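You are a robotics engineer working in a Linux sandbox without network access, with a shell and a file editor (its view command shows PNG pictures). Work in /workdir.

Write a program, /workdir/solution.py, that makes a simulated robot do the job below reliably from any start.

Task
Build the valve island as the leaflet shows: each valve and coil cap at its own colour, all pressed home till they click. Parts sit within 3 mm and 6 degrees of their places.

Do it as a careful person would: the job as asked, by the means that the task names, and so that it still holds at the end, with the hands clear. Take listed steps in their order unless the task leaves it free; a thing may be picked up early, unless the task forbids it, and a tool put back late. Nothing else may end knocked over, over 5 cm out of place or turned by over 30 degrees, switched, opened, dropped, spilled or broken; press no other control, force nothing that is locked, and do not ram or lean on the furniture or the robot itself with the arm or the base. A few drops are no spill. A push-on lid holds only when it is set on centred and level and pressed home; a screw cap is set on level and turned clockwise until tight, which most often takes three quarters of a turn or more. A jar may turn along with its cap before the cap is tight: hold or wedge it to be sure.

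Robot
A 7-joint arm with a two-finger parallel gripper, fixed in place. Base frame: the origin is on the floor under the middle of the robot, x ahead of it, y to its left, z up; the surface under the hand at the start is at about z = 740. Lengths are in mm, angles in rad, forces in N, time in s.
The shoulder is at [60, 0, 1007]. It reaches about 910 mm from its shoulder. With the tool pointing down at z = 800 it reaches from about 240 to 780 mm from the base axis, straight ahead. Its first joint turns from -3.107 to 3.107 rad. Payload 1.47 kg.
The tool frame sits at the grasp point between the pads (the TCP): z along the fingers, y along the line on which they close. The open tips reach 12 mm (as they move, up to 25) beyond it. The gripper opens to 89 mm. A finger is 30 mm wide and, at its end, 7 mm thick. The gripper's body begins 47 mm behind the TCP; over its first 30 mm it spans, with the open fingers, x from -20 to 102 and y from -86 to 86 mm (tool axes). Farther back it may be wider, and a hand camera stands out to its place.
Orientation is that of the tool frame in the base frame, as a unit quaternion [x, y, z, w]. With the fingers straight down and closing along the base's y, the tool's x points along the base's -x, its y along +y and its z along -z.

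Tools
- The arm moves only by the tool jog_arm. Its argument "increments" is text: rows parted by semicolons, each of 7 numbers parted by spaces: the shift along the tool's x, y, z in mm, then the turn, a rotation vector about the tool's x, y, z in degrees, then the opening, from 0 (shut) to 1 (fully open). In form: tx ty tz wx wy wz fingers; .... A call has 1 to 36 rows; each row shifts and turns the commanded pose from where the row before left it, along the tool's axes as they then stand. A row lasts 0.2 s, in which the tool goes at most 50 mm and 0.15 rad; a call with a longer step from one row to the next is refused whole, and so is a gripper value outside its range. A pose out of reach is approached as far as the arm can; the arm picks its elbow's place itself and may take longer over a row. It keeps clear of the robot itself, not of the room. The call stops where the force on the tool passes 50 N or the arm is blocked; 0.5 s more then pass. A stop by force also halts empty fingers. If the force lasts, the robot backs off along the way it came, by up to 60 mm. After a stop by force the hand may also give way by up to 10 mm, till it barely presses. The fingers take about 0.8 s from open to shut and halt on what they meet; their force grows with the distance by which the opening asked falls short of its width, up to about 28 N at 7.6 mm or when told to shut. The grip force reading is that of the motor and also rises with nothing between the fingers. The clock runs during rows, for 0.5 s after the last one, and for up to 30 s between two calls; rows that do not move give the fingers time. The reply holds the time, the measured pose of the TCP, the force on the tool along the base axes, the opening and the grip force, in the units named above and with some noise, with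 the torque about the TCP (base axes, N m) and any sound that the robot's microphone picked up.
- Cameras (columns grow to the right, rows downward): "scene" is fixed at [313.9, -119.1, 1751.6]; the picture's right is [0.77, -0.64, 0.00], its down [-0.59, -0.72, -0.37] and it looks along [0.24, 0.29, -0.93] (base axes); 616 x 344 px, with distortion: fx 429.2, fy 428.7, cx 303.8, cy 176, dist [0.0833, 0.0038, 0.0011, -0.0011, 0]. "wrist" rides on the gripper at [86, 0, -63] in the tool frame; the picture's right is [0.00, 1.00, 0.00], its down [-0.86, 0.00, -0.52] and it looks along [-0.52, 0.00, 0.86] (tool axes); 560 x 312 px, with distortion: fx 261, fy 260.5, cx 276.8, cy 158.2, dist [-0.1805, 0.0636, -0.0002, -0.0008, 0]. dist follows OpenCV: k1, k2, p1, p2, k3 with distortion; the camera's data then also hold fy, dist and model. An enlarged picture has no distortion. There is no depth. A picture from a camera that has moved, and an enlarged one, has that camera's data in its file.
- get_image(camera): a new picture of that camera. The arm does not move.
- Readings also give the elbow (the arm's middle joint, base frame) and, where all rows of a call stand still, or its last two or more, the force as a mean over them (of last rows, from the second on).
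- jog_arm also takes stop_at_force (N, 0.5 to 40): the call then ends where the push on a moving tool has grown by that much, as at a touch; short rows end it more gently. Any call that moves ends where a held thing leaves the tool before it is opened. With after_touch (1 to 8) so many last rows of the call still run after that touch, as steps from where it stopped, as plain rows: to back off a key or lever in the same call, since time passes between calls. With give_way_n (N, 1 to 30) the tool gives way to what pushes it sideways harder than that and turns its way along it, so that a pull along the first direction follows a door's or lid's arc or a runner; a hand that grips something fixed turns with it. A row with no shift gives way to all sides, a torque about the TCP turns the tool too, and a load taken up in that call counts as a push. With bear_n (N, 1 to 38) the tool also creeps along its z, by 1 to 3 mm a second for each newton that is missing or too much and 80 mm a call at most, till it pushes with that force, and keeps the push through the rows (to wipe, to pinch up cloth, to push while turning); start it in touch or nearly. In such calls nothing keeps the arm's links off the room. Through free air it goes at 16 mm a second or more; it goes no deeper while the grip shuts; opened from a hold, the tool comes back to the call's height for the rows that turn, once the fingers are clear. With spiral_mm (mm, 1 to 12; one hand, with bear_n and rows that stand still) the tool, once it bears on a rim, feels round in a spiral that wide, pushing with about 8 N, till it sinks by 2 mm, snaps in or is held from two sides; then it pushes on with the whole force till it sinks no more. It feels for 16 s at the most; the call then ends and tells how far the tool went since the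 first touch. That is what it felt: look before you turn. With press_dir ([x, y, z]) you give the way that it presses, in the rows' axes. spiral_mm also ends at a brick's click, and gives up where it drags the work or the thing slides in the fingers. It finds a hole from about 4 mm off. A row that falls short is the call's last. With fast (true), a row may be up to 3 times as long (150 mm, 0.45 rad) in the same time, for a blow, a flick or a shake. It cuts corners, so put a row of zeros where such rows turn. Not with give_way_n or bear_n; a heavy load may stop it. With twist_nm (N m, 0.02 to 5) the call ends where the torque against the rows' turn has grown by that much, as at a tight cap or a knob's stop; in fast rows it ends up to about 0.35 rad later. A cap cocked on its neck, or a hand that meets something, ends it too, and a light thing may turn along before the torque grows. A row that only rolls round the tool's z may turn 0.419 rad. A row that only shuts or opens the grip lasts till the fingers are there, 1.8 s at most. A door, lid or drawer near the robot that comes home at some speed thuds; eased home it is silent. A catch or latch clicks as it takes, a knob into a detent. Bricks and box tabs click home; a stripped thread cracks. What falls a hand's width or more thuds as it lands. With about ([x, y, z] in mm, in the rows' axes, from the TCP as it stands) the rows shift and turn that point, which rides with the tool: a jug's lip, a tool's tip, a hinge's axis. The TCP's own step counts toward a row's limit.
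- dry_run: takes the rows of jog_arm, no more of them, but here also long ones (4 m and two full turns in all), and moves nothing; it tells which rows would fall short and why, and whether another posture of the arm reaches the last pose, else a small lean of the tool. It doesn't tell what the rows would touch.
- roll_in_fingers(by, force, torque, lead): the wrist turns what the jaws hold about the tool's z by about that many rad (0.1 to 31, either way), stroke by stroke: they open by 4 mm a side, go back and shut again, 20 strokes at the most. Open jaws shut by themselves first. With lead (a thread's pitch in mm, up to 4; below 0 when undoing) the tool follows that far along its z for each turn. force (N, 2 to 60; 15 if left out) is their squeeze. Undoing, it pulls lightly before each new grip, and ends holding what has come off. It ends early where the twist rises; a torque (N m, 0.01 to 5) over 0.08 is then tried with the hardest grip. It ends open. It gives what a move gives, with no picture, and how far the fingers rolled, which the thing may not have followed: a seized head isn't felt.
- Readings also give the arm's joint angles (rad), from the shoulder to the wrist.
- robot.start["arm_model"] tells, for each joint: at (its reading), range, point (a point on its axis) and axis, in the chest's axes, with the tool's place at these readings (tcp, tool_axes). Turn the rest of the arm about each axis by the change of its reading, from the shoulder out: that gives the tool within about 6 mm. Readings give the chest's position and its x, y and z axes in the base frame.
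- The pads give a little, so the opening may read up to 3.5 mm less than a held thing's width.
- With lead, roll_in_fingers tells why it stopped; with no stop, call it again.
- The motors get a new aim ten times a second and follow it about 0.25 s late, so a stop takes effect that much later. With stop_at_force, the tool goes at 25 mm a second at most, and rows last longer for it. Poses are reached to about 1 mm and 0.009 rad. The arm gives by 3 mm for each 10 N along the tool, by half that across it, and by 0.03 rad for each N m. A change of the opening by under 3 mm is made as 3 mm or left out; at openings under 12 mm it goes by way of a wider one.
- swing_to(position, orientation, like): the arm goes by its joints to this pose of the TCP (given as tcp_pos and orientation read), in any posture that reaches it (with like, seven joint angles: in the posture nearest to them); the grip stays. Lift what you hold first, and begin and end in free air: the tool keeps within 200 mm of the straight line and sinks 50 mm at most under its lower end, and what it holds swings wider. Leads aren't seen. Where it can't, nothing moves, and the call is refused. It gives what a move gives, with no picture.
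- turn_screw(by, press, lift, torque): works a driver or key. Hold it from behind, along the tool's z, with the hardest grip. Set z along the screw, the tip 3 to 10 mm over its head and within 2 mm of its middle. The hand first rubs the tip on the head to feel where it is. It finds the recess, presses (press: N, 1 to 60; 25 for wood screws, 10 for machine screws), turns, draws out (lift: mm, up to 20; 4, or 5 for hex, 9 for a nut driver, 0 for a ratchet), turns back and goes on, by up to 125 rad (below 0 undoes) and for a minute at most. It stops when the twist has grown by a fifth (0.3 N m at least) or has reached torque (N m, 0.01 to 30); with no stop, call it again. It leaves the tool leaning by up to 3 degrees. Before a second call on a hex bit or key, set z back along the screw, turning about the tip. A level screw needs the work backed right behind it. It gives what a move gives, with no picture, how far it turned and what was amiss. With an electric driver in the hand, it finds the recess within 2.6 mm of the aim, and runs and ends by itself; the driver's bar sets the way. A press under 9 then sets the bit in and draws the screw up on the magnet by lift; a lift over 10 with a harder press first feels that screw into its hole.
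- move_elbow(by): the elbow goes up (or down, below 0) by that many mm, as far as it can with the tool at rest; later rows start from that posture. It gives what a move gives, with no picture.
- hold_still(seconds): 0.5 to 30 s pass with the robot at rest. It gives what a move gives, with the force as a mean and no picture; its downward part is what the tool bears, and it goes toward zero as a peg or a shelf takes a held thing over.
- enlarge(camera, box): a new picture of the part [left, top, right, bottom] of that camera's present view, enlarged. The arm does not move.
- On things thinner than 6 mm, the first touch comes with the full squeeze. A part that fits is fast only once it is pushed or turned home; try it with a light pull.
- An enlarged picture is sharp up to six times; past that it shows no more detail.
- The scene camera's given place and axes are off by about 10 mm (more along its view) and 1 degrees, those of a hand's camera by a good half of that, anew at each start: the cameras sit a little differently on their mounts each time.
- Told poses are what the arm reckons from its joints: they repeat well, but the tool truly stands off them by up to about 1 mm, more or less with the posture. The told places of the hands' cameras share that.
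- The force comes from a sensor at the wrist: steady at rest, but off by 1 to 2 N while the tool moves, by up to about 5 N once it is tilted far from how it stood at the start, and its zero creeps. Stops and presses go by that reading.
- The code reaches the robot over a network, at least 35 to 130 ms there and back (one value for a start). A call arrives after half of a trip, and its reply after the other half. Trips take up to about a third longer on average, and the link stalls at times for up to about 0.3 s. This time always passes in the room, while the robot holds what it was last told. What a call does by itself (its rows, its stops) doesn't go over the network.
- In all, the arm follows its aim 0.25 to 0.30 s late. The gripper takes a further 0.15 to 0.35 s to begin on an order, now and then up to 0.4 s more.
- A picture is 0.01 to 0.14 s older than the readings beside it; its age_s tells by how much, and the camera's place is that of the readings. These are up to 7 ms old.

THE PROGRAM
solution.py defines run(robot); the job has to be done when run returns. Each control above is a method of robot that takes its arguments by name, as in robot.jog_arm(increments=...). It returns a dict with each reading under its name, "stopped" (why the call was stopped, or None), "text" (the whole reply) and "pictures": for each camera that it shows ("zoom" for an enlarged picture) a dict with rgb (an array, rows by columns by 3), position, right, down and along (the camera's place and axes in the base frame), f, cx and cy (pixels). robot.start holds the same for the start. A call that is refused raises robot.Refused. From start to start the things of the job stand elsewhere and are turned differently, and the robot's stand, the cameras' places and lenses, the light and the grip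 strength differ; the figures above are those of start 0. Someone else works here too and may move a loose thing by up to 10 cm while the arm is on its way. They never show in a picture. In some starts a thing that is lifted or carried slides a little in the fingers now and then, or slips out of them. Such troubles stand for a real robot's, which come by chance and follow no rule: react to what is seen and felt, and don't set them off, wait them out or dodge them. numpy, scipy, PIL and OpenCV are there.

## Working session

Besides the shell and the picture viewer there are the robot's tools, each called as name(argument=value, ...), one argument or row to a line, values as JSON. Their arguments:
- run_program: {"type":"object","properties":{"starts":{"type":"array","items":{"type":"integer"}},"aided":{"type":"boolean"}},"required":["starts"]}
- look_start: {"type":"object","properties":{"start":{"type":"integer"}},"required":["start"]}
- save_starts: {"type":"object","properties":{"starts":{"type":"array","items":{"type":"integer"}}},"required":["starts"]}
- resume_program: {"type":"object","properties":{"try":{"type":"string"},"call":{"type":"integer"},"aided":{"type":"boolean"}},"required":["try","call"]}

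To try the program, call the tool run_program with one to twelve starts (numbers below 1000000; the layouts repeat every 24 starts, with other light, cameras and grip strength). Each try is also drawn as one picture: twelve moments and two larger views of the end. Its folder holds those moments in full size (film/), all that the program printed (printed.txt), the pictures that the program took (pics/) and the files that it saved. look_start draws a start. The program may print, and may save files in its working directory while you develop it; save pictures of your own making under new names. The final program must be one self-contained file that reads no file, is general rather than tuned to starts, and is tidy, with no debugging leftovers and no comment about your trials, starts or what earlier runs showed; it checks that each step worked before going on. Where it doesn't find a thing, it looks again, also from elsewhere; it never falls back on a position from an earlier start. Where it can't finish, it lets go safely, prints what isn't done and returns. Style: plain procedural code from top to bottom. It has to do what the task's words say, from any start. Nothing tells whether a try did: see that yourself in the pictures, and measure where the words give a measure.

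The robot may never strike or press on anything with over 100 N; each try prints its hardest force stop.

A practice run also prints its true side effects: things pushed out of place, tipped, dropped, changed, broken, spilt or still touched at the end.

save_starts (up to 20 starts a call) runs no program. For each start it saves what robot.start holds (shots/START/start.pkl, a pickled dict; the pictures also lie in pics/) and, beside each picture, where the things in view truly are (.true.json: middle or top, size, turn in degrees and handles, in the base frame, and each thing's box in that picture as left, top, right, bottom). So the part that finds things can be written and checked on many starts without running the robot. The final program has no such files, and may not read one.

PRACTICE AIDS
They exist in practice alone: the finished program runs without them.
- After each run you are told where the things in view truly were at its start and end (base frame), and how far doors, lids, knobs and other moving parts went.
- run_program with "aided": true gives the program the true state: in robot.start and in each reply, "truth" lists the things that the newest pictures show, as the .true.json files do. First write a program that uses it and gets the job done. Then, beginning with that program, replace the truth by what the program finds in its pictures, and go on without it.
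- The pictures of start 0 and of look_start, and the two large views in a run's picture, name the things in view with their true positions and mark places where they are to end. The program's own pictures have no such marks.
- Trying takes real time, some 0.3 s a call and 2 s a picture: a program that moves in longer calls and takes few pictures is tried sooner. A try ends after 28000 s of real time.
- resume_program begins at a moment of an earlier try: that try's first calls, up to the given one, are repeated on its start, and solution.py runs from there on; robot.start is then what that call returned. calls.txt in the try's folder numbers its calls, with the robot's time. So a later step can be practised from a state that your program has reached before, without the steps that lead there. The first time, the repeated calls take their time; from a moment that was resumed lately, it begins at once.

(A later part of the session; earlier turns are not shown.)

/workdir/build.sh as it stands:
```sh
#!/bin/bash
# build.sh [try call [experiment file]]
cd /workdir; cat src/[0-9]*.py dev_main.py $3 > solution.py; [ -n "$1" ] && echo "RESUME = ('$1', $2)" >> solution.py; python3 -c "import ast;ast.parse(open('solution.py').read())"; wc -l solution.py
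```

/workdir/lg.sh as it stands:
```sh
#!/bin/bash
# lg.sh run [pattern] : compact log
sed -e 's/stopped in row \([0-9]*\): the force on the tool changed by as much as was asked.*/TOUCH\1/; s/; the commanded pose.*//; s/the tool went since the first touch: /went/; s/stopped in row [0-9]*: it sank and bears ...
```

```bash
cd /workdir; ls runs/044_start247/pics | wc -l; ls runs/044_start247/pics | tail -150 | tr '\n' ' '; echo; awk '$2>1450' runs/044_start247/calls.txt | awk '{printf "%s:%s:%s ", $1,$2,substr($4,1,3)} END {print ""}'; cat dev_main.py | head -120
```

```text
882
746_zoom.json 746_zoom.png 762_zoom.json 762_zoom.png 764_zoom.json 764_zoom.png 766_zoom.json 766_zoom.png 768_zoom.json 768_zoom.png 772_zoom.json 772_zoom.png 775_zoom.json 775_zoom.png 781_zoom.json 781_zoom.png 790_zoom.json 790_zoom.png 796_zoom.json 796_zoom.png 798_zoom.json 798_zoom.png 801_zoom.json 801_zoom.png 808_zoom.json 808_zoom.png 819_zoom.json 819_zoom.png 821_zoom.json 821_zoom.png 823_zoom.json 823_zoom.png 826_zoom.json 826_zoom.png 827_zoom.json 827_zoom.png 828_zoom.json 828_zoom.png 829_zoom.json 829_zoom.png 831_zoom.json 831_zoom.png 832_zoom.json 832_zoom.png 833_zoom.json 833_zoom.png 834_zoom.json 834_zoom.png 836_zoom.json 836_zoom.png 837_zoom.json 837_zoom.png 838_zoom.json 838_zoom.png 839_zoom.json 839_zoom.png 841_zoom.json 841_zoom.png 842_zoom.json 842_zoom.png 843_zoom.json 843_zoom.png 844_zoom.json 844_zoom.png 846_zoom.json 846_zoom.png 847_zoom.json 847_zoom.png 848_zoom.json 848_zoom.png 849_zoom.json 849_zoom.png 851_zoom.json 851_zoom.png 852_zoom.json 852_zoom.png 853_zoom.json 853_zoom.png 854_zoom.json 854_zoom.png 856_zoom.json 856_zoom.png 857_zoom.json 857_zoom.png 858_zoom.json 858_zoom.png 859_zoom.json 859_zoom.png 861_zoom.json 861_zoom.png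 862_zoom.json 862_zoom.png 863_zoom.json 863_zoom.png 864_zoom.json 864_zoom.png 866_zoom.json 866_zoom.png 868_zoom.json 868_zoom.png 871_zoom.json 871_zoom.png 875_zoom.json 875_zoom.png 888_zoom.json 888_zoom.png 890_zoom.json 890_zoom.png 893_zoom.json 893_zoom.png 897_zoom.json 897_zoom.png 905_zoom.json 905_zoom.png 912_zoom.json 912_zoom.png 914_zoom.json 914_zoom.png 916_zoom.json 916_zoom.png 920_zoom.json 920_zoom.png 932_zoom.json 932_zoom.png 934_zoom.json 934_zoom.png 937_zoom.json 937_zoom.png 941_zoom.json 941_zoom.png 954_zoom.json 954_zoom.png 956_zoom.json 956_zoom.png 959_zoom.json 959_zoom.png 963_zoom.json 963_zoom.png 975_zoom.json 975_zoom.png 977_zoom.json 977_zoom.png 980_zoom.json 980_zoom.png 985_zoom.json 985_zoom.png 997_zoom.json 997_zoom.png 999_zoom.json 999_zoom.png 
892:1450.3:jog 893:1451.6:swi 894:1451.7:enl 895:1454.9:swi 896:1455.0:enl 897:1457.9:swi 898:1460.7:swi 899:1460.8:enl 900:1463.3:jog 901:1465.9:swi 902:1469.4:jog 903:1469.6:enl 904:1470.5:jog 905:1472.1:jog 906:1473.5:jog 907:1475.6:jog 908:1480.1:jog 909:1481.2:swi 910:1483.0:jog 911:1487.4:jog 912:1488.9:jog 913:1493.2:jog 914:1494.5:swi 915:1494.6:enl 916:1497.9:swi 917:1498.0:enl 918:1500.9:swi 919:1503.8:swi 920:1503.8:enl 921:1506.4:jog 922:1509.5:swi 923:1513.0:jog 924:1513.1:enl 925:1514.0:jog 926:1515.7:jog 927:1517.4:jog 928:1518.7:jog 929:1523.2:jog 930:1524.3:swi 931:1526.1:jog 932:1530.6:jog 933:1531.8:jog 934:1536.1:jog 935:1537.4:swi 936:1537.5:enl 937:1540.8:swi 938:1540.9:enl 939:1543.8:swi 940:1546.6:swi 941:1546.7:enl 942:1549.5:jog 943:1552.4:swi 944:1555.9:jog 945:1556.0:enl 946:1557.0:jog 947:1558.6:jog 948:1560.1:jog 949:1561.9:jog 950:1566.4:jog 951:1567.5:swi 952:1569.4:jog 953:1573.7:jog 954:1575.2:jog 955:1579.5:jog 956:1580.8:swi 957:1580.9:enl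 958:1584.2:swi 959:1584.3:enl 960:1587.2:swi 961:1590.0:swi 962:1590.1:enl 963:1592.8:jog 964:1595.7:swi 965:1599.2:jog 966:1599.3:enl 967:1600.3:jog 968:1601.9:jog 969:1603.6:jog 970:1605.7:jog 971:1610.2:jog 972:1611.5:swi 973:1613.5:jog 974:1617.8:jog 975:1619.2:jog 976:1623.3:jog 977:1624.6:swi 978:1624.7:enl 979:1627.9:swi 980:1628.0:enl 981:1630.8:swi 982:1633.6:swi 983:1633.7:enl 984:1636.2:jog 985:1639.6:swi 986:1642.8:swi 987:1644.0:swi 988:1647.6:jog 989:1647.6:enl 990:1648.6:jog 991:1650.2:jog 992:1651.7:jog 993:1653.5:jog 994:1658.0:jog 995:1660.6:swi 996:1661.4:jog 997:1663.0:swi 998:1663.0:enl 999:1665.1:swi 1000:1665.2:enl 1001:1669.2:swi 1002:1669.3:enl 1003:1672.2:jog 1004:1674.4:swi 1005:1674.5:enl 1006:1674.6:enl 1007:1674.7:enl 1008:1674.8:enl 1009:1676.6:swi 1010:1676.8:enl 1011:1676.8:enl 1012:1677.0:enl 1013:1677.0:enl 1014:1678.7:swi 1015:1678.8:enl 1016:1678.8:enl 1017:1678.9:enl 1018:1679.0:enl 1019:1680.6:swi 1020:1680.7:enl 1021:1680.8:enl 1022:1680.9:enl 1023:1681.0:enl 1024:1683.3:swi 1025:1683.4:enl 1026:1683.5:enl 1027:1683.6:enl 1028:1683.7:enl 1029:1685.9:swi 1030:1686.0:enl 1031:1686.1:enl 1032:1686.2:enl 1033:1686.3:enl 1034:1688.9:swi 1035:1689.0:enl 1036:1689.1:enl 1037:1689.2:enl 1038:1689.3:enl 1039:1690.6:swi 1040:1690.7:enl 1041:1690.8:enl 1042:1690.9:enl 1043:1691.0:enl 1044:1694.3:swi 1045:1694.4:enl 1046:1698.5:swi 1047:1698.6:enl 1048:1701.7:swi 1049:1704.6:swi 1050:1704.7:enl 1051:1713.1:jog 1052:1715.1:swi 1053:1718.5:jog 1054:1718.6:enl 1055:1719.5:jog 1056:1721.2:jog 1057:1722.8:jog 1058:1724.1:jog 1059:1728.6:jog 1060:1731.3:swi 1061:1733.9:swi 1062:1737.7:jog 1063:1737.7:enl 1064:1739.0:jog 1065:1741.1:jog 1066:1742.3:jog 1067:1746.8:jog 1068:1748.1:swi 1069:1748.2:enl 1070:1750.7:swi 1071:1750.8:enl 1072:1753.4:swi 1073:1755.9:swi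 1074:1756.0:enl 1075:1764.9:jog 1076:1768.3:swi 1077:1771.6:swi 1078:1772.7:swi 1079:1776.3:jog 1080:1776.4:enl 1081:1777.3:jog 1082:1779.0:jog 1083:1780.6:jog 1084:1782.4:jog 1085:1787.0:jog 1086:1788.2:swi 1087:1791.2:swi 1088:1793.9:swi 1089:1794.8:jog 1090:1796.2:swi 1091:1796.3:enl 1092:1798.3:swi 1093:1798.3:enl 1094:1800.7:swi 1095:1800.8:enl 1096:1803.7:jog 1097:1806.2:swi 1098:1808.7:swi 1099:1808.8:enl 1100:1808.9:enl 1101:1809.0:enl 1102:1809.1:enl 1103:1810.7:swi 1104:1810.8:enl 1105:1810.9:enl 1106:1811.0:enl 1107:1811.1:enl 1108:1812.7:swi 1109:1812.8:enl 1110:1812.9:enl 1111:1813.0:enl 1112:1813.1:enl 1113:1814.8:swi 1114:1814.9:enl 1115:1815.0:enl 1116:1815.1:enl 1117:1815.2:enl 1118:1816.6:swi 1119:1816.7:enl 1120:1816.8:enl 1121:1817.0:enl 1122:1817.1:enl 1123:1818.7:swi 1124:1818.8:enl 1125:1818.9:enl 1126:1819.0:enl 1127:1819.1:enl 1128:1820.6:swi 1129:1820.7:enl 1130:1820.8:enl 1131:1820.9:enl 1132:1821.0:enl 1133:1824.3:swi 1134:1824.3:enl 1135:1824.5:enl 1136:1824.5:enl 1137:1824.7:enl 1138:1828.1:swi 1139:1828.3:enl 1140:1830.6:swi 1141:1830.7:enl 1142:1833.6:swi 1143:1833.7:enl 1144:1842.2:jog 1145:1844.1:swi 1146:1847.4:jog 1147:1847.5:enl 1148:1848.5:jog 1149:1850.1:jog 1150:1851.6:jog 1151:1853.6:jog 1152:1858.1:jog 1153:1861.2:swi 1154:1864.3:swi 1155:1868.1:jog 1156:1868.2:enl 1157:1869.4:jog 1158:1871.4:jog 1159:1872.9:jog 1160:1877.2:jog 1161:1878.6:swi 1162:1878.7:enl 1163:1881.3:swi 1164:1881.4:enl 1165:1884.4:swi 1166:1884.5:enl 1167:1893.5:jog 1168:1896.8:swi 1169:1897.8:swi 1170:1901.3:jog 1171:1901.6:enl 1172:1902.5:jog 1173:1904.2:jog 1174:1905.6:jog 1175:1907.1:jog 1176:1911.6:jog 1177:1915.4:swi 1178:1918.2:swi 1179:1919.0:jog 1180:1920.4:swi 1181:1920.5:enl 1182:1922.3:swi 1183:1922.5:enl 1184:1925.3:swi 1185:1928.0:swi 1186:1928.1:enl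 1187:1931.0:jog 1188:1934.5:swi 1189:1934.5:enl 1190:1934.6:enl 1191:1934.8:enl 1192:1934.9:enl 1193:1936.5:swi 1194:1936.6:enl 1195:1936.7:enl 1196:1936.8:enl 1197:1936.9:enl 1198:1938.5:swi 1199:1938.6:enl 1200:1938.7:enl 1201:1938.8:enl 1202:1938.9:enl 1203:1941.3:swi 1204:1941.4:enl 1205:1941.5:enl 1206:1941.6:enl 1207:1941.7:enl 1208:1943.9:swi 1209:1944.0:enl 1210:1944.1:enl 1211:1944.2:enl 1212:1944.3:enl 1213:1946.6:swi 1214:1946.7:enl 1215:1946.8:enl 1216:1946.9:enl 1217:1947.0:enl 1218:1948.4:swi 1219:1948.5:enl 1220:1948.6:enl 1221:1948.7:enl 1222:1948.8:enl 1223:1952.9:swi 1224:1953.0:enl 1225:1953.0:enl 1226:1953.1:enl 1227:1953.2:enl 1228:1956.4:swi 1229:1956.6:enl 1230:1958.9:swi 1231:1959.0:enl 1232:1961.9:swi 1233:1964.6:swi 1234:1964.7:enl 1235:1972.9:jog 1236:1976.3:swi 1237:1979.9:jog 1238:1980.0:enl 1239:1980.9:jog 1240:1982.5:jog 1241:1984.0:jog 1242:1986.0:jog 1243:1990.6:jog 1244:1993.0:swi 1245:1997.5:jog 1246:1997.6:enl 1247:1998.8:jog 1248:2000.8:jog 1249:2002.1:jog 1250:2006.4:jog 1251:2008.5:swi 1252:2008.6:enl 1253:2011.2:swi 1254:2012.3:swi 1255:2012.3:enl 1256:2014.9:swi 1257:2015.0:enl 1258:2022.9:jog 1259:2025.6:swi 1260:2028.2:swi 1261:2029.5:swi 1262:2032.9:jog 1263:2033.0:enl 1264:2033.9:jog 1265:2035.5:jog 1266:2037.0:jog 1267:2038.8:jog 1268:2043.3:jog 1269:2046.2:swi 1270:2050.0:jog 1271:2050.1:enl 1272:2051.3:jog 1273:2053.6:jog 1274:2055.1:jog 1275:2059.4:jog 1276:2061.6:swi 1277:2061.7:enl 1278:2063.7:swi 1279:2063.8:enl 1280:2065.1:swi 1281:2067.0:swi 1282:2069.0:swi 1283:2070.1:swi 1284:2070.2:enl 1285:2079.5:jog 1286:2080.6:swi 1287:2084.2:swi 1288:2087.5:jog 1289:2087.6:enl 1290:2088.6:jog 1291:2090.2:jog 1292:2091.6:jog 1293:2093.1:jog 1294:2097.6:jog 1295:2098.7:swi 1296:2102.4:jog 1297:2102.5:enl 1298:2103.7:jog 1299:2105.8:jog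 1300:2107.3:jog 1301:2111.6:jog 1302:2113.7:swi 1303:2113.8:enl 1304:2116.4:swi 1305:2116.5:enl 1306:2119.7:swi 1307:2119.8:enl 1308:2127.3:jog 1309:2130.3:swi 1310:2131.5:swi 1311:2134.9:jog 1312:2135.1:enl 1313:2136.1:jog 1314:2137.7:jog 1315:2139.2:jog 1316:2140.6:jog 1317:2145.2:jog 1318:2147.4:swi 1319:2151.4:jog 1320:2151.5:enl 1321:2152.7:jog 1322:2154.8:jog 1323:2156.1:jog 1324:2160.6:jog 1325:2161.9:swi 1326:2162.0:enl 1327:2165.3:swi 1328:2165.4:enl 1329:2168.0:swi 1330:2169.0:swi 1331:2169.1:enl 1332:2177.7:jog 1333:2180.7:swi 1334:2181.9:swi 1335:2185.3:jog 1336:2185.4:enl 1337:2186.4:jog 1338:2188.0:jog 1339:2189.5:jog 1340:2190.9:jog 1341:2195.5:jog 1342:2198.2:swi 1343:2202.0:jog 1344:2202.1:enl 1345:2203.3:jog 1346:2205.4:jog 1347:2206.7:jog 1348:2211.0:jog 1349:2212.5:swi 1350:2212.6:enl 1351:2215.2:swi 1352:2215.3:enl 1353:2218.8:swi 1354:2221.4:swi 1355:2221.4:enl 1356:2230.1:jog 1357:2233.3:swi 1358:2236.8:jog 1359:2236.9:enl 1360:2237.9:jog 1361:2239.6:jog 1362:2241.0:jog 1363:2242.8:jog 1364:2247.3:jog 1365:2251.2:swi 1366:2252.2:swi 1367:2256.0:jog 1368:2256.1:enl 1369:2257.3:jog 1370:2259.8:jog 1371:2261.4:jog 1372:2266.0:jog 1373:2267.7:swi 1374:2267.8:enl 1375:2270.4:swi 1376:2270.5:enl 1377:2271.7:swi 1378:2273.6:swi 1379:2275.6:swi 1380:2276.7:swi 1381:2276.8:enl 1382:2279.4:jog 1383:2283.4:swi 1384:2287.3:swi 1385:2290.7:jog 1386:2290.8:enl 1387:2291.7:jog 1388:2293.3:jog 1389:2294.8:jog 1390:2296.0:jog 1391:2300.6:jog 1392:2301.7:swi 1393:2303.8:swi 1394:2305.8:swi 1395:2309.1:jog 1396:2309.2:enl 1397:2310.4:jog 1398:2311.8:jog 1399:2312.6:jog 1400:2313.5:jog 1401:2316.3:jog 1402:2317.2:jog 1403:2318.0:jog 1404:2319.5:jog 1405:2324.0:jog 1406:2326.5:swi 1407:2326.6:enl 1408:2328.9:swi 1409:2329.0:enl 1410:2332.5:swi 1411:2333.6:swi 1412:2333.7:enl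 1413:2336.3:jog 1414:2338.8:swi 1415:2341.2:jog 1416:2343.1:jog 1417:2344.0:jog 1418:2344.8:jog 1419:2345.7:jog 1420:2346.5:jog 1421:2347.4:jog 1422:2348.2:jog 1423:2349.2:jog 1424:2350.1:jog 1425:2352.8:jog 1426:2354.1:swi 1427:2354.2:enl 1428:2357.1:swi 1429:2357.2:enl 1430:2358.3:swi 1431:2360.4:swi 1432:2362.6:swi 1433:2363.5:swi 1434:2363.6:enl 1435:2365.9:swi 1436:2366.1:enl 1437:2368.2:swi 1438:2368.3:enl 1439:2371.5:swi 1440:2371.6:enl 1441:2374.4:swi 1442:2374.5:enl 1443:2376.9:swi 1444:2376.9:enl 1445:2379.0:swi 1446:2381.1:swi 1447:2382.2:swi 1448:2382.4:enl 1449:2385.7:swi 1450:2385.8:enl 1451:2387.6:swi 1452:2387.7:enl 1453:2391.3:swi 1454:2391.4:enl 1455:2393.5:swi 1456:2393.6:enl 1457:2397.0:swi 1458:2397.1:enl 1459:2400.8:swi 1460:2400.9:enl 1461:2405.1:swi 

import pickle, time, traceback, copy
LOG = open('log.txt', 'w'); REC = []; SPY = [None]; T0 = time.time()
def tname(n): return {'coil':'solenoid coil','elbow':'inlet elbow','silencer':'bronze silencer'}.get(n,n.replace(' cap',' coil cap'))
def vs(kind, P):
    T = [t for t in SPY[0].truth if t['name'] == tname(kind.name)]
    if P is None or not T: return ''
    c = carry(P, kind.middle if kind.name == 'coil' else kind.form.middle); t = min(T, key=lambda t: np.linalg.norm(c - t['centre']))
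    return f"err{(c - t['centre']).round(1)} tilt {np.degrees(np.arccos(P[2,2].clip(-1,1))):.0f}/{t['tilt']} yaw {bearing_of(P[:3,0]):.0f}/{t['yaw']:.0f}"
def short(r): return ' ; '.join(l for l in r['text'].split('\n') if not l.startswith(('clock','tcp_pos','orient','contact_f','mean f','torque','finger_','joint','elbow','chest')))[:200]
def leanof(T): return round(float(np.degrees(np.arccos(-T[2,2].clip(-1,1)))))
def deg(s): return np.r_[s[:3], np.degrees(s[3:])].round(1)
def DEBUG(tag, *a):
    np.set_printoptions(suppress=True, linewidth=200)
    if tag == 'cal': return
    if tag == 'reply': a[0].reply = a[1]; return
    if tag == 'state':
        job = a[0]; st = {k: v for k, v in vars(job).items() if k not in ('robot', 'parts', 'pressed', 'room', 'cal', 'reply', 'standing', 'ground', 'foreign', 'fixtures')}
        REC.append(Bag(tag=tag, call=SPY[0].n, job=copy.deepcopy(st), parts=[{k: v for k, v in vars(p).items() if k not in ('kind', 'fit', 'base', 'seat')} for p in job.parts])); return
    if tag == 'survey':
        job = a[0]; s = 'missing ' + str([p.kind.name for p in job.parts if p.pose is None])
        REC.append(Bag(tag=tag, call=SPY[0].n, manifold=job.manifold, fixtures=job.fixtures, foreign=np.packbits(job.foreign), balance=job.balance, arm=job.arm, lens=job.lens, parts=[(p.kind.name, p.pose) for p in job.parts]))
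    elif tag in ('inspect', 'glance'):
        job, part, views, best = a[:4]
        s = f'{part.kind.name} n{len(views)} c{best.colours:.2f} e{best.edges:.2f} {vs(part.kind, best.pose)}'
        if tag == 'glance': s += f' near {a[5].edges:.2f} far {a[6].edges:.2f} moved {deg(step_between(job.tool, best.pose @ inverse(a[4]) @ job.tool))}' + (' FAR' if best is a[6] else '')
        REC.append(Bag(tag=tag, call=SPY[0].n, name=part.kind.name, pose=best.pose, before=a[4] if a[4:] else part.pose, truth=list(SPY[0].truth), index=[p is part for p in job.parts].index(True), parts=[(p.kind.name, p.pose) for p in job.parts], held=job.held is not None,
                       views=[Bag(png=cv2.imencode('.jpg', v.rgb[..., ::-1], [1, 92])[1], f=v.f, centre=v.centre, pose=v.pose, tool=v.tool, gap=v.gap) for v in views]))
    elif tag == 'move':
        job, part, m = a; s = f'{part.kind.name} cost {m.cost:.1f} axis {m.grip[:3,1].round(1)} lean {leanof(m.start@m.grip)}/{None if m.target is None else leanof(m.target@m.grip)} w{m.width:.1f} open {m.opening} way {m.way} at {carry(inverse(job.manifold), m.start[:3,3]).round()}'
        REC.append(Bag(tag=tag, call=SPY[0].n, name=part.kind.name, move=m))
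    elif tag == 'grip':
        job, part, m, slack = a; s = f'gap {job.gap} for {m.width:.1f} slack {deg(slack)} F{job.reply["contact_force"]}'
    elif tag == 'push':
        job, up, floor = a; s = f'h {job.tool[2,3]-floor:.1f} xy {job.tool[:2,3].round(1)} d {(job.aim[:3,3]-job.tool[:3,3]).round(1)} F{(job.force-job.idle_force).round(1)} T{job.reply["torque"]} rot {np.degrees(Rotation.from_matrix(job.tool[:3,:3] @ up.T).as_rotvec()).round(1)}'
    elif tag in ('lowered', 'pressed', 'top press', 'felt'):
        job, tool = a; s = f'{(job.manifold[:3,:3].T @ (job.tool[:3,3] - tool[:3,3])).round(1)} F{job.reply["contact_force"]} gap {job.gap} {short(job.reply)}'
    else: s = ' '.join(str(np.round(x, 1) if isinstance(x, (float, np.ndarray)) else x) for x in a)
    LOG.write(f'[{SPY[0].n} {time.time()-T0:.0f}s] {tag}: {s}\n'); LOG.flush()
_print = print
def print(*a): _print(*a); DEBUG('PRINT', *a)
class Spy:
    def __init__(s, r): s.r = r; s.truth = []; s.n = 0
    def __getattr__(s, n):
        a = getattr(s.r, n)
        if n in ('start', 'Refused'): return a
        def f(**k):
            out = a(**k); s.n += 1
            t = out.get('truth')
            if t and n == 'enlarge': s.truth = t['things'] if isinstance(t, dict) else t
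            if n != 'enlarge' and (out.get('stopped') or 'heard' in out['text']): DEBUG('  reply', n, out.get('contact_force'), short(out))
            return out
        return f
def restore(robot):
    old = pickle.load(open(f'/workdir/runs/{RESUME[0]}/rec.pkl', 'rb'))
    S = [e for e in old if e.tag == 'survey'][0]; st = [e for e in old if e.tag == 'state' and e.call == RESUME[1]][0]; REC.append(S)
    job = Bag(robot=robot, **{'pressed': None, **st.job}); robot.n = RESUME[1]; job.fixtures = S.fixtures
    f = np.unpackbits(S.foreign).reshape(1160, -1).astype(bool); job.foreign = np.pad(f, ((0, 0), (0, MAP_SIZE[1] - f.shape[1])), 'edge')
    note_heights(job)
    job.parts = list_parts(job)
    for p, q in zip(job.parts, st.parts): vars(p).update(q)
    refresh(job)
    return job
_run = globals().get('run')
def run(robot):
    SPY[0] = robot = Spy(robot)
    try:
        if 'RESUME' in globals():
            job = restore(robot); globals().get('experiment', assemble)(job)
        else: _run(robot)
    except Exception:
        print(traceback.format_exc())
    pickle.dump(REC, open('rec.pkl', 'wb'))
```

```bash
cd /workdir; cp -r src src_ctx9; ./build.sh; cat src/20_kit.py | tail -5; grep -n "def make_kinds" -A75 src/*.py | cut -d- -f3- | head -110
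```

```text
2058 solution.py

def elbow_solids():
    collet = marked(lathe("navy", [(10, 12), (23, 12)], (0, 0, 19.5), -Y), springy=True)
    return [peg(10), lathe("brass", [(0, 19.6), (6, 19.6)], sides=6), lathe("black", [(5, 16), (26, 16), (28, 12)]),
            lathe("black", [(0, 13.3), (20.2, 13.3)], (0, 0, 19.5), -Y), collet]
src/60_search.py:38:def make_kinds():
    def tipped(degrees, toward):
        return toward * np.sin(np.radians(degrees)) - Z * np.cos(np.radians(degrees))

    every_way = [X, -X, Y, -Y, Z, -Z]
    rolls = np.concatenate([turn(X, flip) @ turn(Z, np.arange(0, 60, 15)) for flip in (0, 180)])
    tumbles = np.concatenate([turn(X, np.arange(0, 360, 90)), turn(Y, np.array([90, 270]))])
    coil_rests = [(down, 0, []) for down in (-Z, X, -X, -Y)]
    valve_rests = [(-Z, 3, [])] + [(down, 0, []) for down in every_way[:4]]
    cap_rests = [(-Z, 0, [tipped(30, Y)]), (Y, 0.5, [tipped(105, Y)])]
    elbow_rests = [(-Z, 10, []), (Y, 0.5, [tipped(115, Y), heading(77), heading(103)]),
                   *((tipped(93, side), 0, [tipped(120, side)]) for side in (X, -X))]
    silencer_rests = [(-Z, 6, []), (tipped(94, Y), 0, [tipped(94, heading(105))])]
    kinds = [make_kind("coil", coil_solids(), 0, CUBE_TURNS, every_way, coil_rests, lead=35, latches=False),
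             make_kind("elbow", elbow_solids(), 2, CUBE_TURNS, every_way, elbow_rests, rocks=True, spins=True),
             make_kind("silencer", silencer_solids(), 2, rolls, [*heading(np.arange(0, 60, 10)), Z, -Z],
                       silencer_rests, twins=6, spins=True)]
    for colour in STATIONS:
        kinds += [make_kind(f"{colour} valve", valve_solids(colour), 0, CUBE_TURNS, every_way, valve_rests),
                  make_kind(f"{colour} cap", cap_solids(colour), 0, tumbles, [X, Z, -Z], cap_rests, twins=ROUND)]
    return {kind.name: kind for kind in kinds}


def pixel_indices(view, x, y, z):
    """Indices into the flat picture for points in the camera's frame, and which of the points are in sight."""
    height, width = view.bins.shape
    scale = np.float32(view.f) / np.maximum(z, 1)
    u = np.clip(x * scale + np.float32(view.centre[0] + 0.5), 0, width - 1).astype(np.int32)
    v = np.clip(y * scale + np.float32(view.centre[1] + 0.5), 0, height - 1).astype(np.int32)
    where = v * width + u
    return where, view.nearness.take(where) * (np.maximum(z, 4) - 2) < 1


def rough_scores(kind, poses, views):
    """How well the colours of a part in each of many poses explain the views."""
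    points = np.c_[kind.rough.faces.at, np.ones(len(kind.materials))].T.astype(np.float32)
    total = np.zeros(len(poses))
    for view in views:
        to_camera = inverse(view.pose) @ poses
        shown = kind.shown[((inverse(to_camera)[:, :3, 3] - kind.middle) @ DIRECTIONS.T).argmax(1)]
        where, visible = pixel_indices(view, *np.swapaxes(to_camera[:, :3], 0, 1).astype(np.float32) @ points)
        total += (shown * visible * gain(view, kind.materials, where)).sum(1)
    return total


def raised(job, kind, poses):
    """Poses lifted out of the table and the plates on it, where they sink in."""
    return shifted(poses, np.maximum(0, intrusion(job.ground, poses, kind.bulk, 0) - 1)[:, None] * Z)


def climb(job, kind, poses, views, steps):
    """Improves poses by random moves of a falling size (in mm), and thins them out. The best comes first."""
    for step, keep in steps:
        count = len(poses) * 24
        shifts, twists = job.random.normal(size=(2, count, 3)) * step * job.random.random((2, count, 1))
        turns = Rotation.from_rotvec(twists / kind.form.radius * 1.5).as_matrix()
        moves = pose(turns, kind.middle - turns @ kind.middle + shifts).reshape(len(poses), -1, 4, 4)
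        moves[:, 0] = np.eye(4)
        moved = raised(job, kind, (poses[:, None] @ moves).reshape(-1, 4, 4)).reshape(moves.shape)
        scores = rough_scores(kind, moved.reshape(-1, 4, 4), views).reshape(len(poses), -1)
        order = np.argsort(-scores.max(1))[:keep]
        poses = moved[order, scores.argmax(1)[order]]
    return poses


def judge(kind, placed, views):
    """How well a pose explains the views: a score to rank poses by, and the shares of colours and edges that fit."""
    area = fitting = colour_score = length = matched = 0.0
    for view in views:
        scale = np.linalg.norm(view.pose[:3, 3] - carry(placed, kind.middle)) / view.f
        nearness, materials = view.nearness / np.float32(1.004), np.full(view.bins.shape, -1, np.int8)
        paint(view, kind.solids, placed, nearness, materials)
        where = np.flatnonzero(materials >= 0)
        gains = gain(view, materials.take(where).astype(int), where) * scale ** 2
        area += len(where) * scale ** 2
        fitting += (gains > 0).sum() * scale ** 2
```

run_program(
  starts=[247,246],
)

```text
start 247: the program ran to its end; ended at 1444 s after 917 calls; force stops 0; side effects: none; picture: runs/045_start247/film.png
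truly, at the start (base frame, mm): solenoid coil middle [716.0, 126.0, 753.0], turned 64.0 degrees; solenoid coil middle [619.0, -68.0, 762.0], turned 10.0 degrees; solenoid coil middle [699.0, 24.0, 757.0], turned -106.0 degrees; solenoid coil middle [771.0, -135.0, 753.0], turned 111.0 degrees; green valve middle [418.0, 442.0, 752.0], turned 170.0 degrees; green coil cap middle [550.0, -41.0, 756.0], turned -80.0 degrees; blue valve middle [450.0, 343.0, 753.0], turned -118.0 degrees; blue coil cap middle [576.0, -90.0, 756.0], turned -124.0 degrees; red valve middle [593.0, 518.0, 756.0], turned 90.0 degrees; red coil cap middle [567.0, -139.0, 756.0], turned -80.0 degrees; yellow valve middle [637.0, 359.0, 761.0], turned -109.0 degrees; yellow coil cap middle [522.0, 207.0, 749.0], turned -59.0 degrees; bronze silencer middle [418.0, 264.0, 747.0], turned -7.0 degrees; bronze silencer middle [406.0, 130.0, 747.0], turned -174.0 degrees; inlet elbow middle [659.0, 518.0, 758.0], turned -175.0 degrees; valve board middle [587.0, 423.0, 750.0], turned -90.0 degrees
truly, at the end (base frame, mm): solenoid coil middle [587.0, 159.0, 813.0], turned -90.0 degrees; solenoid coil middle [587.0, 115.0, 813.0], turned -90.0 degrees; solenoid coil middle [587.0, 204.0, 813.0], turned -89.0 degrees; solenoid coil middle [586.0, 246.0, 813.0], turned -90.0 degrees; green valve middle [577.0, 247.0, 799.0], turned -90.0 degrees; green coil cap middle [587.0, 247.0, 834.0], turned -93.0 degrees; blue valve middle [577.0, 203.0, 799.0], turned -90.0 degrees; blue coil cap middle [587.0, 203.0, 834.0], turned -134.0 degrees; red valve middle [577.0, 159.0, 799.0], turned -90.0 degrees; red coil cap middle [587.0, 159.0, 834.0], turned -124.0 degrees; yellow valve middle [577.0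, 115.0, 799.0], turned -90.0 degrees; yellow coil cap middle [587.0, 115.0, 834.0], turned -32.0 degrees; bronze silencer middle [560.0, 73.0, 780.0], turned 151.0 degrees; bronze silencer middle [594.0, 73.0, 780.0], turned -150.0 degrees; inlet elbow middle [572.0, 293.0, 781.0], turned -89.0 degrees; valve board middle [587.0, 423.0, 750.0], turned -90.0 degrees
red valve: the hand met something, or lost what it held
red valve: the hand met something, or lost what it held
coil: the hand met something, or lost what it held
The valve island is built.

start 246: the program ran to its end; ended at 2593 s after 1481 calls; force stops 0; side effects: none; picture: runs/045_start246/film.png
truly, at the start (base frame, mm): solenoid coil middle [423.0, -520.0, 762.0], turned -135.0 degrees; solenoid coil middle [340.0, -589.0, 762.0], turned -132.0 degrees; solenoid coil middle [563.0, -485.0, 753.0], turned -39.0 degrees; solenoid coil middle [416.0, -615.0, 762.0], turned -135.0 degrees; green valve middle [682.0, 18.0, 752.0], turned 147.0 degrees; green coil cap middle [424.0, -431.0, 750.0], turned -16.0 degrees; blue valve middle [600.0, -149.0, 761.0], turned -136.0 degrees; blue coil cap middle [371.0, -506.0, 756.0], turned 166.0 degrees; red valve middle [801.0, -135.0, 752.0], turned 100.0 degrees; red coil cap middle [318.0, -537.0, 756.0], turned -135.0 degrees; yellow valve middle [639.0, -211.0, 785.0], turned 22.0 degrees; yellow coil cap middle [350.0, -182.0, 747.0], turned 109.0 degrees; bronze silencer middle [471.0, -325.0, 747.0], turned -74.0 degrees; bronze silencer middle [358.0, -674.0, 747.0], turned 115.0 degrees; inlet elbow middle [493.0, -251.0, 749.0], turned 0.0 degrees; valve board middle [681.0, -149.0, 750.0], turned -140.0 degrees
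truly, at the end (base frame, mm): solenoid coil middle [558.0, -343.0, 813.0], turned -135.0 degrees; solenoid coil middle [590.0, -311.0, 813.0], turned -135.0 degrees; solenoid coil middle [528.0, -373.0, 813.0], turned -135.0 degrees; solenoid coil middle [496.0, -405.0, 813.0], turned -135.0 degrees; green valve middle [583.0, -304.0, 799.0], turned -135.0 degrees; green coil cap middle [590.0, -311.0, 834.0], turned -144.0 degrees; blue valve middle [551.0, -335.0, 799.0], turned -135.0 degrees; blue coil cap middle [558.0, -342.0, 834.0], turned 143.0 degrees; red valve middle [520.0, -366.0, 799.0], turned -135.0 degrees; red coil cap middle [527.0, -373.0, 834.0], turned -11.0 degrees; yellow valve middle [489.0, -398.0, 799.0], turned -135.0 degrees; yellow coil cap middle [497.0, -405.0, 834.0], turned 94.0 degrees; bronze silencer middle [448.0, -415.0, 780.0], turned 114.0 degrees; bronze silencer middle [472.0, -439.0, 780.0], turned 105.0 degrees; inlet elbow middle [611.0, -268.0, 781.0], turned -133.0 degrees; valve board middle [682.0, -149.0, 750.0], turned -140.0 degrees
green cap: the part is not where it was
yellow valve: the hand met something, or lost what it held
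green cap: the part did not go into its seat
elbow: a swing was stopped: the held thing left the tool; the commanded pose is now the measured one
elbow: the hand met something, or lost what it held
Not done: silencer
```

```bash
cd /workdir; cp final_b.py solution.py; ./lg.sh 045_start246 > /tmp/l246.txt; n=$(grep -n "inspect: silencer" /tmp/l246.txt | head -1 | cut -d: -f1); tail -n +$n /tmp/l246.txt | grep -v "glance\|set down at" | cut -c1-170 | head -220
```

```text
[761] inspect: silencer n3 c0.96 e0.59 
[761] misfit: 254.9 -41.4 93.4 10.2 False
[761] move: silencer cost 12.1 axis [0.6 0.8 0. ] lean 11/11 w14.4 open 22.0 way 5 at [362. 101. -24.]
[770] grip: gap 13.1 for 14.4 slack [ 0.7 -0. 0.7 -0. -0.2 0. ] F[0.1, 0.7, -1.0]
[787] inspect: silencer n3 c0.94 e0.47 
[787] misfit: 254.0 -41.6 94.5 28.8 False
[787] move: silencer cost 5.8 axis [1. 0. 0.] lean 50/45 w13.4 open 22.0 way 0 at [ 28. -219. -24.]
[796] grip: gap 12.4 for 13.4 slack [-0.2 0. -0.5 0. -0. 0. ] F[-0.2, -0.1, -0.1]
[804] lowered: [ 0.5 -0. 9. ] F[0.2, 1.5, -1.5] gap 12.1 TOUCH4
[805] push: h 11.4 xy [ 448.9 -445.9] d [-0.1 0.9 -3.2] F[-1.3 0.3 4.4] T[-0.09, -0.16, -0.14] rot [-0.1 -0.2 -0. ]
[807] felt: [ 2.8 0.3 -0.2] F[2.2, 4.7, 3.2] gap 12.1 went[-1.2, -1.8, -1.4]
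[807] pressed: [ 2.8 0.3 -0.2] F[2.2, 4.7, 3.2] gap 12.1 went[-1.2, -1.8, -1.4]
[816] inspect: silencer n3 c0.97 e0.68 
[816] misfit: 0.2 0.7 0.3 17.0 False
[825] grip: gap 16.7 for 15.0 slack [ 0.1 -0. -0.4 -0. -0.1 0. ] F[-0.5, 0.7, -1.0]
[826] turned: 0 [-1.3 0.3 -0.9] [-0.12, 0.04, 0.04]
[834] inspect: silencer n3 c0.99 e0.63 
[834] misfit: 0.6 0.2 0.6 -3.0 False
[840] push: h 4.3 xy [ 472.7 -439.5] d [-0.8 1. -3.4] F[0.2 0.6 3.7] T[-0.14, 0.0, 0.03] rot [-0.2 -0.2 0. ]
[841] push: h 4.3 xy [ 472.8 -439.5] d [-1.5 1.7 -6.9] F[-0.8 1.2 8.9] T[-0.11, 0.05, 0.03] rot [-0.4 -0.4 0. ]
[842] push: h 4.2 xy [ 472.9 -439.7] d [ -2.4 2.7 -10.3] F[-0.2 0.8 12.5] T[-0.09, 0.02, 0.03] rot [-0.2 -0.2 0. ]
[843] push: h 4.1 xy [ 473.1 -439.9] d [ -3.3 3.6 -13.7] F[-1. 1.3 17.6] T[-0.07, 0.06, 0.03] rot [0.1 0.1 0.2]
[844] push: h 4.0 xy [ 473. -439.8] d [ -4. 4.3 -17.1] F[-0.3 0.4 20.9] T[-0.06, 0.06, 0.03] rot [-0.2 -0.2 -0.5]
[845] [-2.6, 3.8, 25.4] heard: snap
[845] push: h 2.9 xy [ 472.9 -439.4] d [ -4.6 4.6 -19.5] F[-2.7 3.2 26. ] T[-0.02, 0.12, -0.07] rot [-0.2 -0.2 -0.2]
[846] top press: [-0.1 0.3 -1.2] F[-0.3, 1.0, -0.1] gap 0.0 
[856] inspect: silencer n3 c0.98 e0.65 
[856] misfit: 0.3 -0.6 0.6 -0.5 True
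[863] inspect: silencer n3 c0.97 e0.57 
[863] misfit: 89.5 -41.4 93.9 0.7 False
[863] move: silencer cost 5.7 axis [ 1. -0. 0.] lean 49/45 w13.4 open 22.0 way 0 at [ 20. -60. -24.]
[873] grip: gap 12.4 for 13.4 slack [ 0.7 0. -1. 0. -0.1 -0. ] F[0.9, 1.3, -1.1]
[881] lowered: [ 0.9 -0.2 1. ] F[0.7, 1.3, -0.3] gap 12.1 TOUCH8
[882] push: h 3.2 xy [ 423.7 -422.4] d [ 0.3 1. -2.6] F[-0.6 0.1 4.7] T[-0.14, -0.13, -0.14] rot [-0.1 -0.3 0.1]
[882] pressed: [ 0.9 -0.3 0.7] F[0.5, 1.4, 3.4] gap 12.1 
[891] inspect: silencer n3 c0.96 e0.65 
[891] misfit: 0.3 0.6 1.1 -9.3 False
[900] grip: gap 16.7 for 15.0 slack [-0.1 -0. -0.2 -0. 0.1 0. ] F[0.1, 0.9, -0.2]
[901] turned: 0 [ 0.3 1. -0.4] [-0.14, 0.06, 0.05]
[909] inspect: silencer n3 c0.95 e0.59 
[909] misfit: 0.1 1.2 1.2 -4.3 False
[917] grip: gap 16.7 for 15.0 slack [ 0.4 -0. 0.6 0. 0.2 -0. ] F[0.5, 0.7, -0.6]
[918] turned: 0 [ 0.5 0.7 -0.7] [-0.19, 0.04, 0.05]
[927] inspect: silencer n3 c0.97 e0.67 
[927] misfit: 0.6 0.3 0.7 4.9 False
[934] push: h 4.1 xy [ 448.1 -415.3] d [-1.1 0.5 -3.4] F[0.2 0.1 4.4] T[-0.16, 0.02, 0.04] rot [-0.2 -0.1 -0.1]
[935] push: h 4.0 xy [ 448.1 -415.4] d [-1.7 1.2 -6.8] F[-0.5 0.3 9.8] T[-0.14, 0.07, 0.03] rot [-0.3 -0.3 -0.1]
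[936] push: h 3.9 xy [ 448.4 -415.9] d [ -2.7 2.3 -10.2] F[-0.1 0.6 13.2] T[-0.18, 0.05, 0.04] rot [-0.2 -0.1 -0.1]
[937] [-1.8, 3.1, 18.1] heard: snap
[937] push: h 2.9 xy [ 448.2 -415.8] d [ -3.2 2.9 -12.7] F[-2.2 2.1 18.8] T[-0.1, 0.1, 0.04] rot [-0.2 -0.1 -0.1]
[938] top press: [-0.1 0.6 -1.3] F[0.4, 0.7, 0.0] gap 0.0 
[946] inspect: silencer n3 c0.98 e0.66 
[946] misfit: 0.3 -0.7 0.8 8.0 True
[952] inspect: elbow n3 c0.92 e0.55 
[952] misfit: 123.0 -39.8 95.5 135.5 False
[952] move: elbow cost 8.8 axis [ 0. 0. -1.] lean 6/7 w37.0 open 46.0 way 33 at [-50. -96. -22.]
[962] grip: gap 37.3 for 37.0 slack [ 0.2 0. -0.2 0. -0. 0. ] F[0.3, 1.2, -0.8]
[965] reply: swing_to [0.7, 0.9, 0.3] heard: thud ; stopped: the held thing left the tool
[965] PRINT: elbow: a swing was stopped: the held thing left the tool
[973] inspect: elbow n3 c0.88 e0.50 
[1014] survey: missing []
[1021] inspect: elbow n3 c0.90 e0.50 
[1021] misfit: 230.7 -40.0 91.4 92.3 False
[1021] move: elbow cost 9.2 axis [ 0. -0. 1.] lean 1/47 w37.0 open 46.0 way 14 at [-131. -228. -23.]
[1030] grip: gap 36.7 for 37.0 slack [-0.1 0. -0.1 -0. 0.2 0. ] F[0.3, 1.0, -0.2]
[1046] inspect: elbow n3 c0.83 e0.48 
[1046] misfit: 203.4 -39.9 91.0 3.6 False
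[1046] move: elbow cost 6.3 axis [-1. 0. -0.] lean 31/60 w13.8 open 22.0 way 0 at [ 1. -186. -23.]
[1055] grip: gap 13.7 for 13.8 slack [ 0.1 -0. 0. 0. -0. 0. ] F[0.7, 1.0, -0.3]
[1063] lowered: [ 0. -0.4 8.5] F[1.3, 0.7, -0.1] gap 13.7 TOUCH4
[1064] push: h 10.7 xy [ 595.4 -252. ] d [-0.2 0.1 -3.2] F[-1.3 1.5 4.4] T[-0.18, -0.01, -0.16] rot [-0.2 -0.6 -0.1]
[1066] felt: [ 5.3 -0.2 4.1] F[1.4, -0.4, 6.4] gap 13.7 went[-3.5, -4.1, -4.1]
[1066] pressed: [ 5.3 -0.2 4.1] F[1.4, -0.4, 6.4] gap 13.7 went[-3.5, -4.1, -4.1]
[1075] inspect: elbow n3 c0.90 e0.58 
[1075] misfit: 20.5 -8.6 95.6 145.8 False
[1075] move: elbow cost 14.2 axis [0.1 1. 0. ] lean 6/5 w19.6 open 28.0 way 15 at [-114. -14. 10.]
[1085] grip: gap 16.7 for 19.6 slack [ 0.2 0. 0.3 0. 0.1 -0. ] F[0.8, 1.3, -0.2]
[1099] inspect: elbow n3 c0.90 e0.50 
[1099] misfit: 204.6 -40.2 95.2 133.7 False
[1099] move: elbow cost 2.6 axis [-0. 1. -0.] lean 7/None w28.3 open 42.0 way 0 at [ -16. -171. -22.]
[1107] grip: gap 26.8 for 28.3 slack [-0.4 0. 0.2 -0. -0.1 0. ] F[1.0, 1.0, -0.1]
[1120] inspect: elbow n3 c0.91 e0.56 
[1120] misfit: 197.1 -39.9 94.5 95.2 False
[1120] move: elbow cost 1.7 axis [ 0. -0. 1.] lean 6/None w37.0 open 46.0 way 0 at [ -13. -151. -22.]
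[1128] grip: gap 37.3 for 37.0 slack [ 0.2 -0. -0.4 0. 0.1 0. ] F[0.9, 1.1, 0.1]
[1129] [1.2, 1.1, 0.0] stopped in row 2: the held thing left the tool
[1129] PRINT: elbow: the hand met something, or lost what it held
[1138] inspect: elbow n3 c0.90 e0.55 
[1138] misfit: 194.9 -40.2 92.5 76.4 False
[1138] move: elbow cost 1.7 axis [-0. -0. -1.] lean 4/None w37.0 open 46.0 way 0 at [ -18. -152. -23.]
[1147] grip: gap 37.3 for 37.0 slack [ 0.2 0. 0.1 0. -0. 0. ] F[1.0, 1.2, 0.4]
[1160] inspect: elbow n3 c0.89 e0.52 
[1160] misfit: 196.4 -40.4 96.8 13.1 False
[1160] move: elbow cost 2.2 axis [0. 1. 0.] lean 9/None w28.3 open 42.0 way 0 at [ -0. -158. -22.]
[1169] grip: gap 27.2 for 28.3 slack [ 0.1 -0. -0. 0. -0. -0. ] F[0.8, 1.1, 0.2]
[1182] inspect: elbow n3 c0.91 e0.55 
[1182] misfit: 191.4 -39.7 94.2 90.3 False
[1182] move: elbow cost 1.7 axis [-0. -0. -1.] lean 6/None w37.0 open 46.0 way 0 at [ -16. -147. -22.]
[1190] grip: gap 36.7 for 37.0 slack [-0.1 0. 0.3 0. -0.2 -0. ] F[0.5, 1.2, 0.4]
[1202] inspect: elbow n3 c0.92 e0.58 
[1202] misfit: 197.4 -40.3 95.3 -3.7 False
[1202] move: elbow cost 2.2 axis [ 0. -0. -1.] lean 8/None w37.0 open 46.0 way 0 at [ 1. -157. -22.]
[1210] grip: gap 36.7 for 37.0 slack [-0.2 0. 1. 0. 0.1 -0. ] F[0.9, 1.1, 0.6]
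[1222] inspect: elbow n3 c0.92 e0.59 
[1222] misfit: 199.2 -40.0 95.2 -6.6 False
[1222] move: elbow cost 2.0 axis [-0. -0. -1.] lean 10/None w37.0 open 48.0 way 0 at [ 2. -159. -22.]
[1230] grip: gap 36.7 for 37.0 slack [ 0.4 0. 0.3 -0. -0. 0. ] F[1.1, 1.2, 0.2]
[1242] inspect: elbow n3 c0.92 e0.58 
[1242] misfit: 213.1 -40.3 95.4 -4.9 False
[1242] move: elbow cost 2.2 axis [ 0. 0. -1.] lean 8/None w37.0 open 46.0 way 0 at [ 12. -169. -22.]
[1250] grip: gap 36.7 for 37.0 slack [-0.5 -0. 0.1 0. -0. 0. ] F[0.9, 1.2, 0.3]
[1262] inspect: elbow n3 c0.92 e0.59 
[1262] misfit: 198.7 -40.2 95.3 -4.4 False
[1262] move: elbow cost 2.2 axis [ 0. 0. -1.] lean 8/None w37.0 open 46.0 way 0 at [ 1. -159. -22.]
[1270] grip: gap 36.7 for 37.0 slack [ 0.5 0. 0.2 0. -0.1 0. ] F[1.0, 0.8, 0.3]
[1282] inspect: elbow n3 c0.92 e0.59 
[1282] misfit: 199.3 -40.2 95.1 -7.4 False
[1282] move: elbow cost 2.2 axis [ 0. -0. -1.] lean 8/None w37.0 open 46.0 way 0 at [ 2. -159. -22.]
[1290] grip: gap 36.7 for 37.0 slack [ 0. 0. 0.3 0. 0.2 -0. ] F[0.7, 1.0, -0.1]
[1303] inspect: elbow n3 c0.90 e0.54 
[1303] misfit: 198.6 -39.6 94.8 -10.9 False
[1303] move: elbow cost 1.7 axis [-0. -0. -1.] lean 9/None w37.0 open 46.0 way 0 at [ 1. -159. -22.]
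[1311] grip: gap 37.3 for 37.0 slack [-0.1 0. 0.1 0. 0. -0. ] F[1.1, 1.3, 0.0]
[1324] inspect: elbow n3 c0.90 e0.55 
[1324] misfit: 210.9 -39.6 94.8 -7.8 False
[1324] move: elbow cost 1.7 axis [-0. -0. -1.] lean 10/None w37.0 open 46.0 way 0 at [ 10. -168. -22.]
[1332] grip: gap 37.3 for 37.0 slack [ 0.7 -0. 0.1 -0. 0.1 0. ] F[1.1, 1.3, -0.1]
[1344] inspect: elbow n3 c0.91 e0.57 
[1344] misfit: 211.5 -40.2 95.2 -5.8 False
[1344] move: elbow cost 2.2 axis [-0. 0. -1.] lean 8/None w37.0 open 46.0 way 0 at [ 10. -169. -22.]
[1352] grip: gap 36.7 for 37.0 slack [ 0.8 0. -0. -0. -0.1 -0. ] F[1.1, 1.1, 0.2]
[1364] inspect: elbow n3 c0.92 e0.59 
[1364] misfit: 199.9 -40.3 95.3 -4.5 False
[1364] move: elbow cost 2.2 axis [ 0. 0. -1.] lean 8/None w37.0 open 46.0 way 0 at [ 2. -159. -22.]
[1372] grip: gap 36.7 for 37.0 slack [ 0.5 -0. -0.2 0. 0.2 0. ] F[0.8, 1.1, 0.1]
[1385] inspect: elbow n3 c0.91 e0.53 
[1385] misfit: 199.0 -39.4 93.8 -22.3 False
[1385] move: elbow cost 4.0 axis [0.2 1. 0. ] lean 64/30 w28.3 open 44.0 way 0 at [ 2. -159. -22.]
[1395] grip: gap 27.2 for 28.3 slack [ 0. -0. -0. 0. 0. 0.] F[1.1, 0.8, 1.3]
[1403] lowered: [-0.6 0.2 0.8] F[0.7, 1.3, 1.5] gap 27.2 TOUCH8
[1404] push: h 3.1 xy [ 626.9 -256.2] d [-1.3 0. -3.1] F[-0.4 1.3 4.2] T[-0.2, 0.08, 0.08] rot [-0.1 -0. 0. ]
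[1404] pressed: [-0.6 0.1 0.6] F[0.6, 2.4, 5.3] gap 27.2 
[1415] inspect: elbow n3 c0.87 e0.53 
[1415] misfit: 0.1 0.2 2.2 -6.1 False
[1423] grip: gap 27.2 for 28.3 slack [ 0.2 -0. 0.1 -0. -0.1 -0. ] F[1.2, 1.2, 0.4]
[1424] turned: 0 [0.9 1.5 0.5] [-0.26, 0.15, 0.04]
[1434] inspect: elbow n3 c0.88 e0.67 
[1434] misfit: 0.3 0.2 0.9 1.6 False
[1440] push: h 4.2 xy [ 616.4 -271.9] d [-1.3 0.1 -3.5] F[0. 0.2 3.4] T[-0.29, 0.18, 0.05] rot [-0.1 -0.3 -0. ]
[1441] push: h 4.1 xy [ 616.6 -272.1] d [-2.3 0.7 -6.9] F[-0.9 1.1 9.1] T[-0.24, 0.22, 0.04] rot [ 0.1 -0. 0. ]
[1442] push: h 4.0 xy [ 616.6 -271.9] d [ -3.3 1. -10.3] F[-1. 1.2 12. ] T[-0.25, 0.2, 0.04] rot [-0.3 -0.2 0.1]
[1443] push: h 4.0 xy [ 616.5 -271.9] d [ -4.1 1.6 -13.8] F[-2.8 1.5 17.6] T[-0.22, 0.31, 0.04] rot [-0.3 -0.4 -0.5]
[1444] push: h 3.9 xy [ 616.7 -271.9] d [ -5.6 2.2 -17.2] F[-2. 1. 20.8] T[-0.23, 0.24, 0.04] rot [-0.2 -0.2 -0. ]
[1445] push: h 3.8 xy [ 616.8 -272. ] d [ -6.8 2.8 -20.6] F[-2.7 1.2 26. ] T[-0.2, 0.26, 0.03] rot [-0.2 -0.2 -0. ]
[1446] [-1.5, 2.4, 28.8] heard: snap
[1446] push: h 3.1 xy [ 615.9 -272.1] d [ -7.1 3.4 -23.4] F[-2.7 0.9 28.4] T[-0.24, 0.24, 0.04] rot [ 0.2 -0.2 -0. ]
[1447] top press: [-0. -0.2 -1. ] F[1.1, 1.5, 1.1] gap 0.0 
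[1456] inspect: elbow n3 c0.89 e0.59 
[1456] misfit: 0.1 -0.3 0.1 1.0 True
[1462] inspect: coil n3 c0.83 e0.61 
[1462] misfit: 0.8 -0.0 0.4 -0.3 False
[1468] inspect: coil n3 c0.90 e0.61 
[1468] misfit: 0.6 -0.0 0.3 -1.0 False
[1474] inspect: coil n3 c0.83 e0.62 
[1474] misfit: 0.4 -0.2 0.8 0.1 False
[1480] inspect: coil n3 c0.82 e0.65 
[1480] misfit: 0.7 0.4 0.3 -0.4 False
[1481] PRINT: Not done: silencer
```

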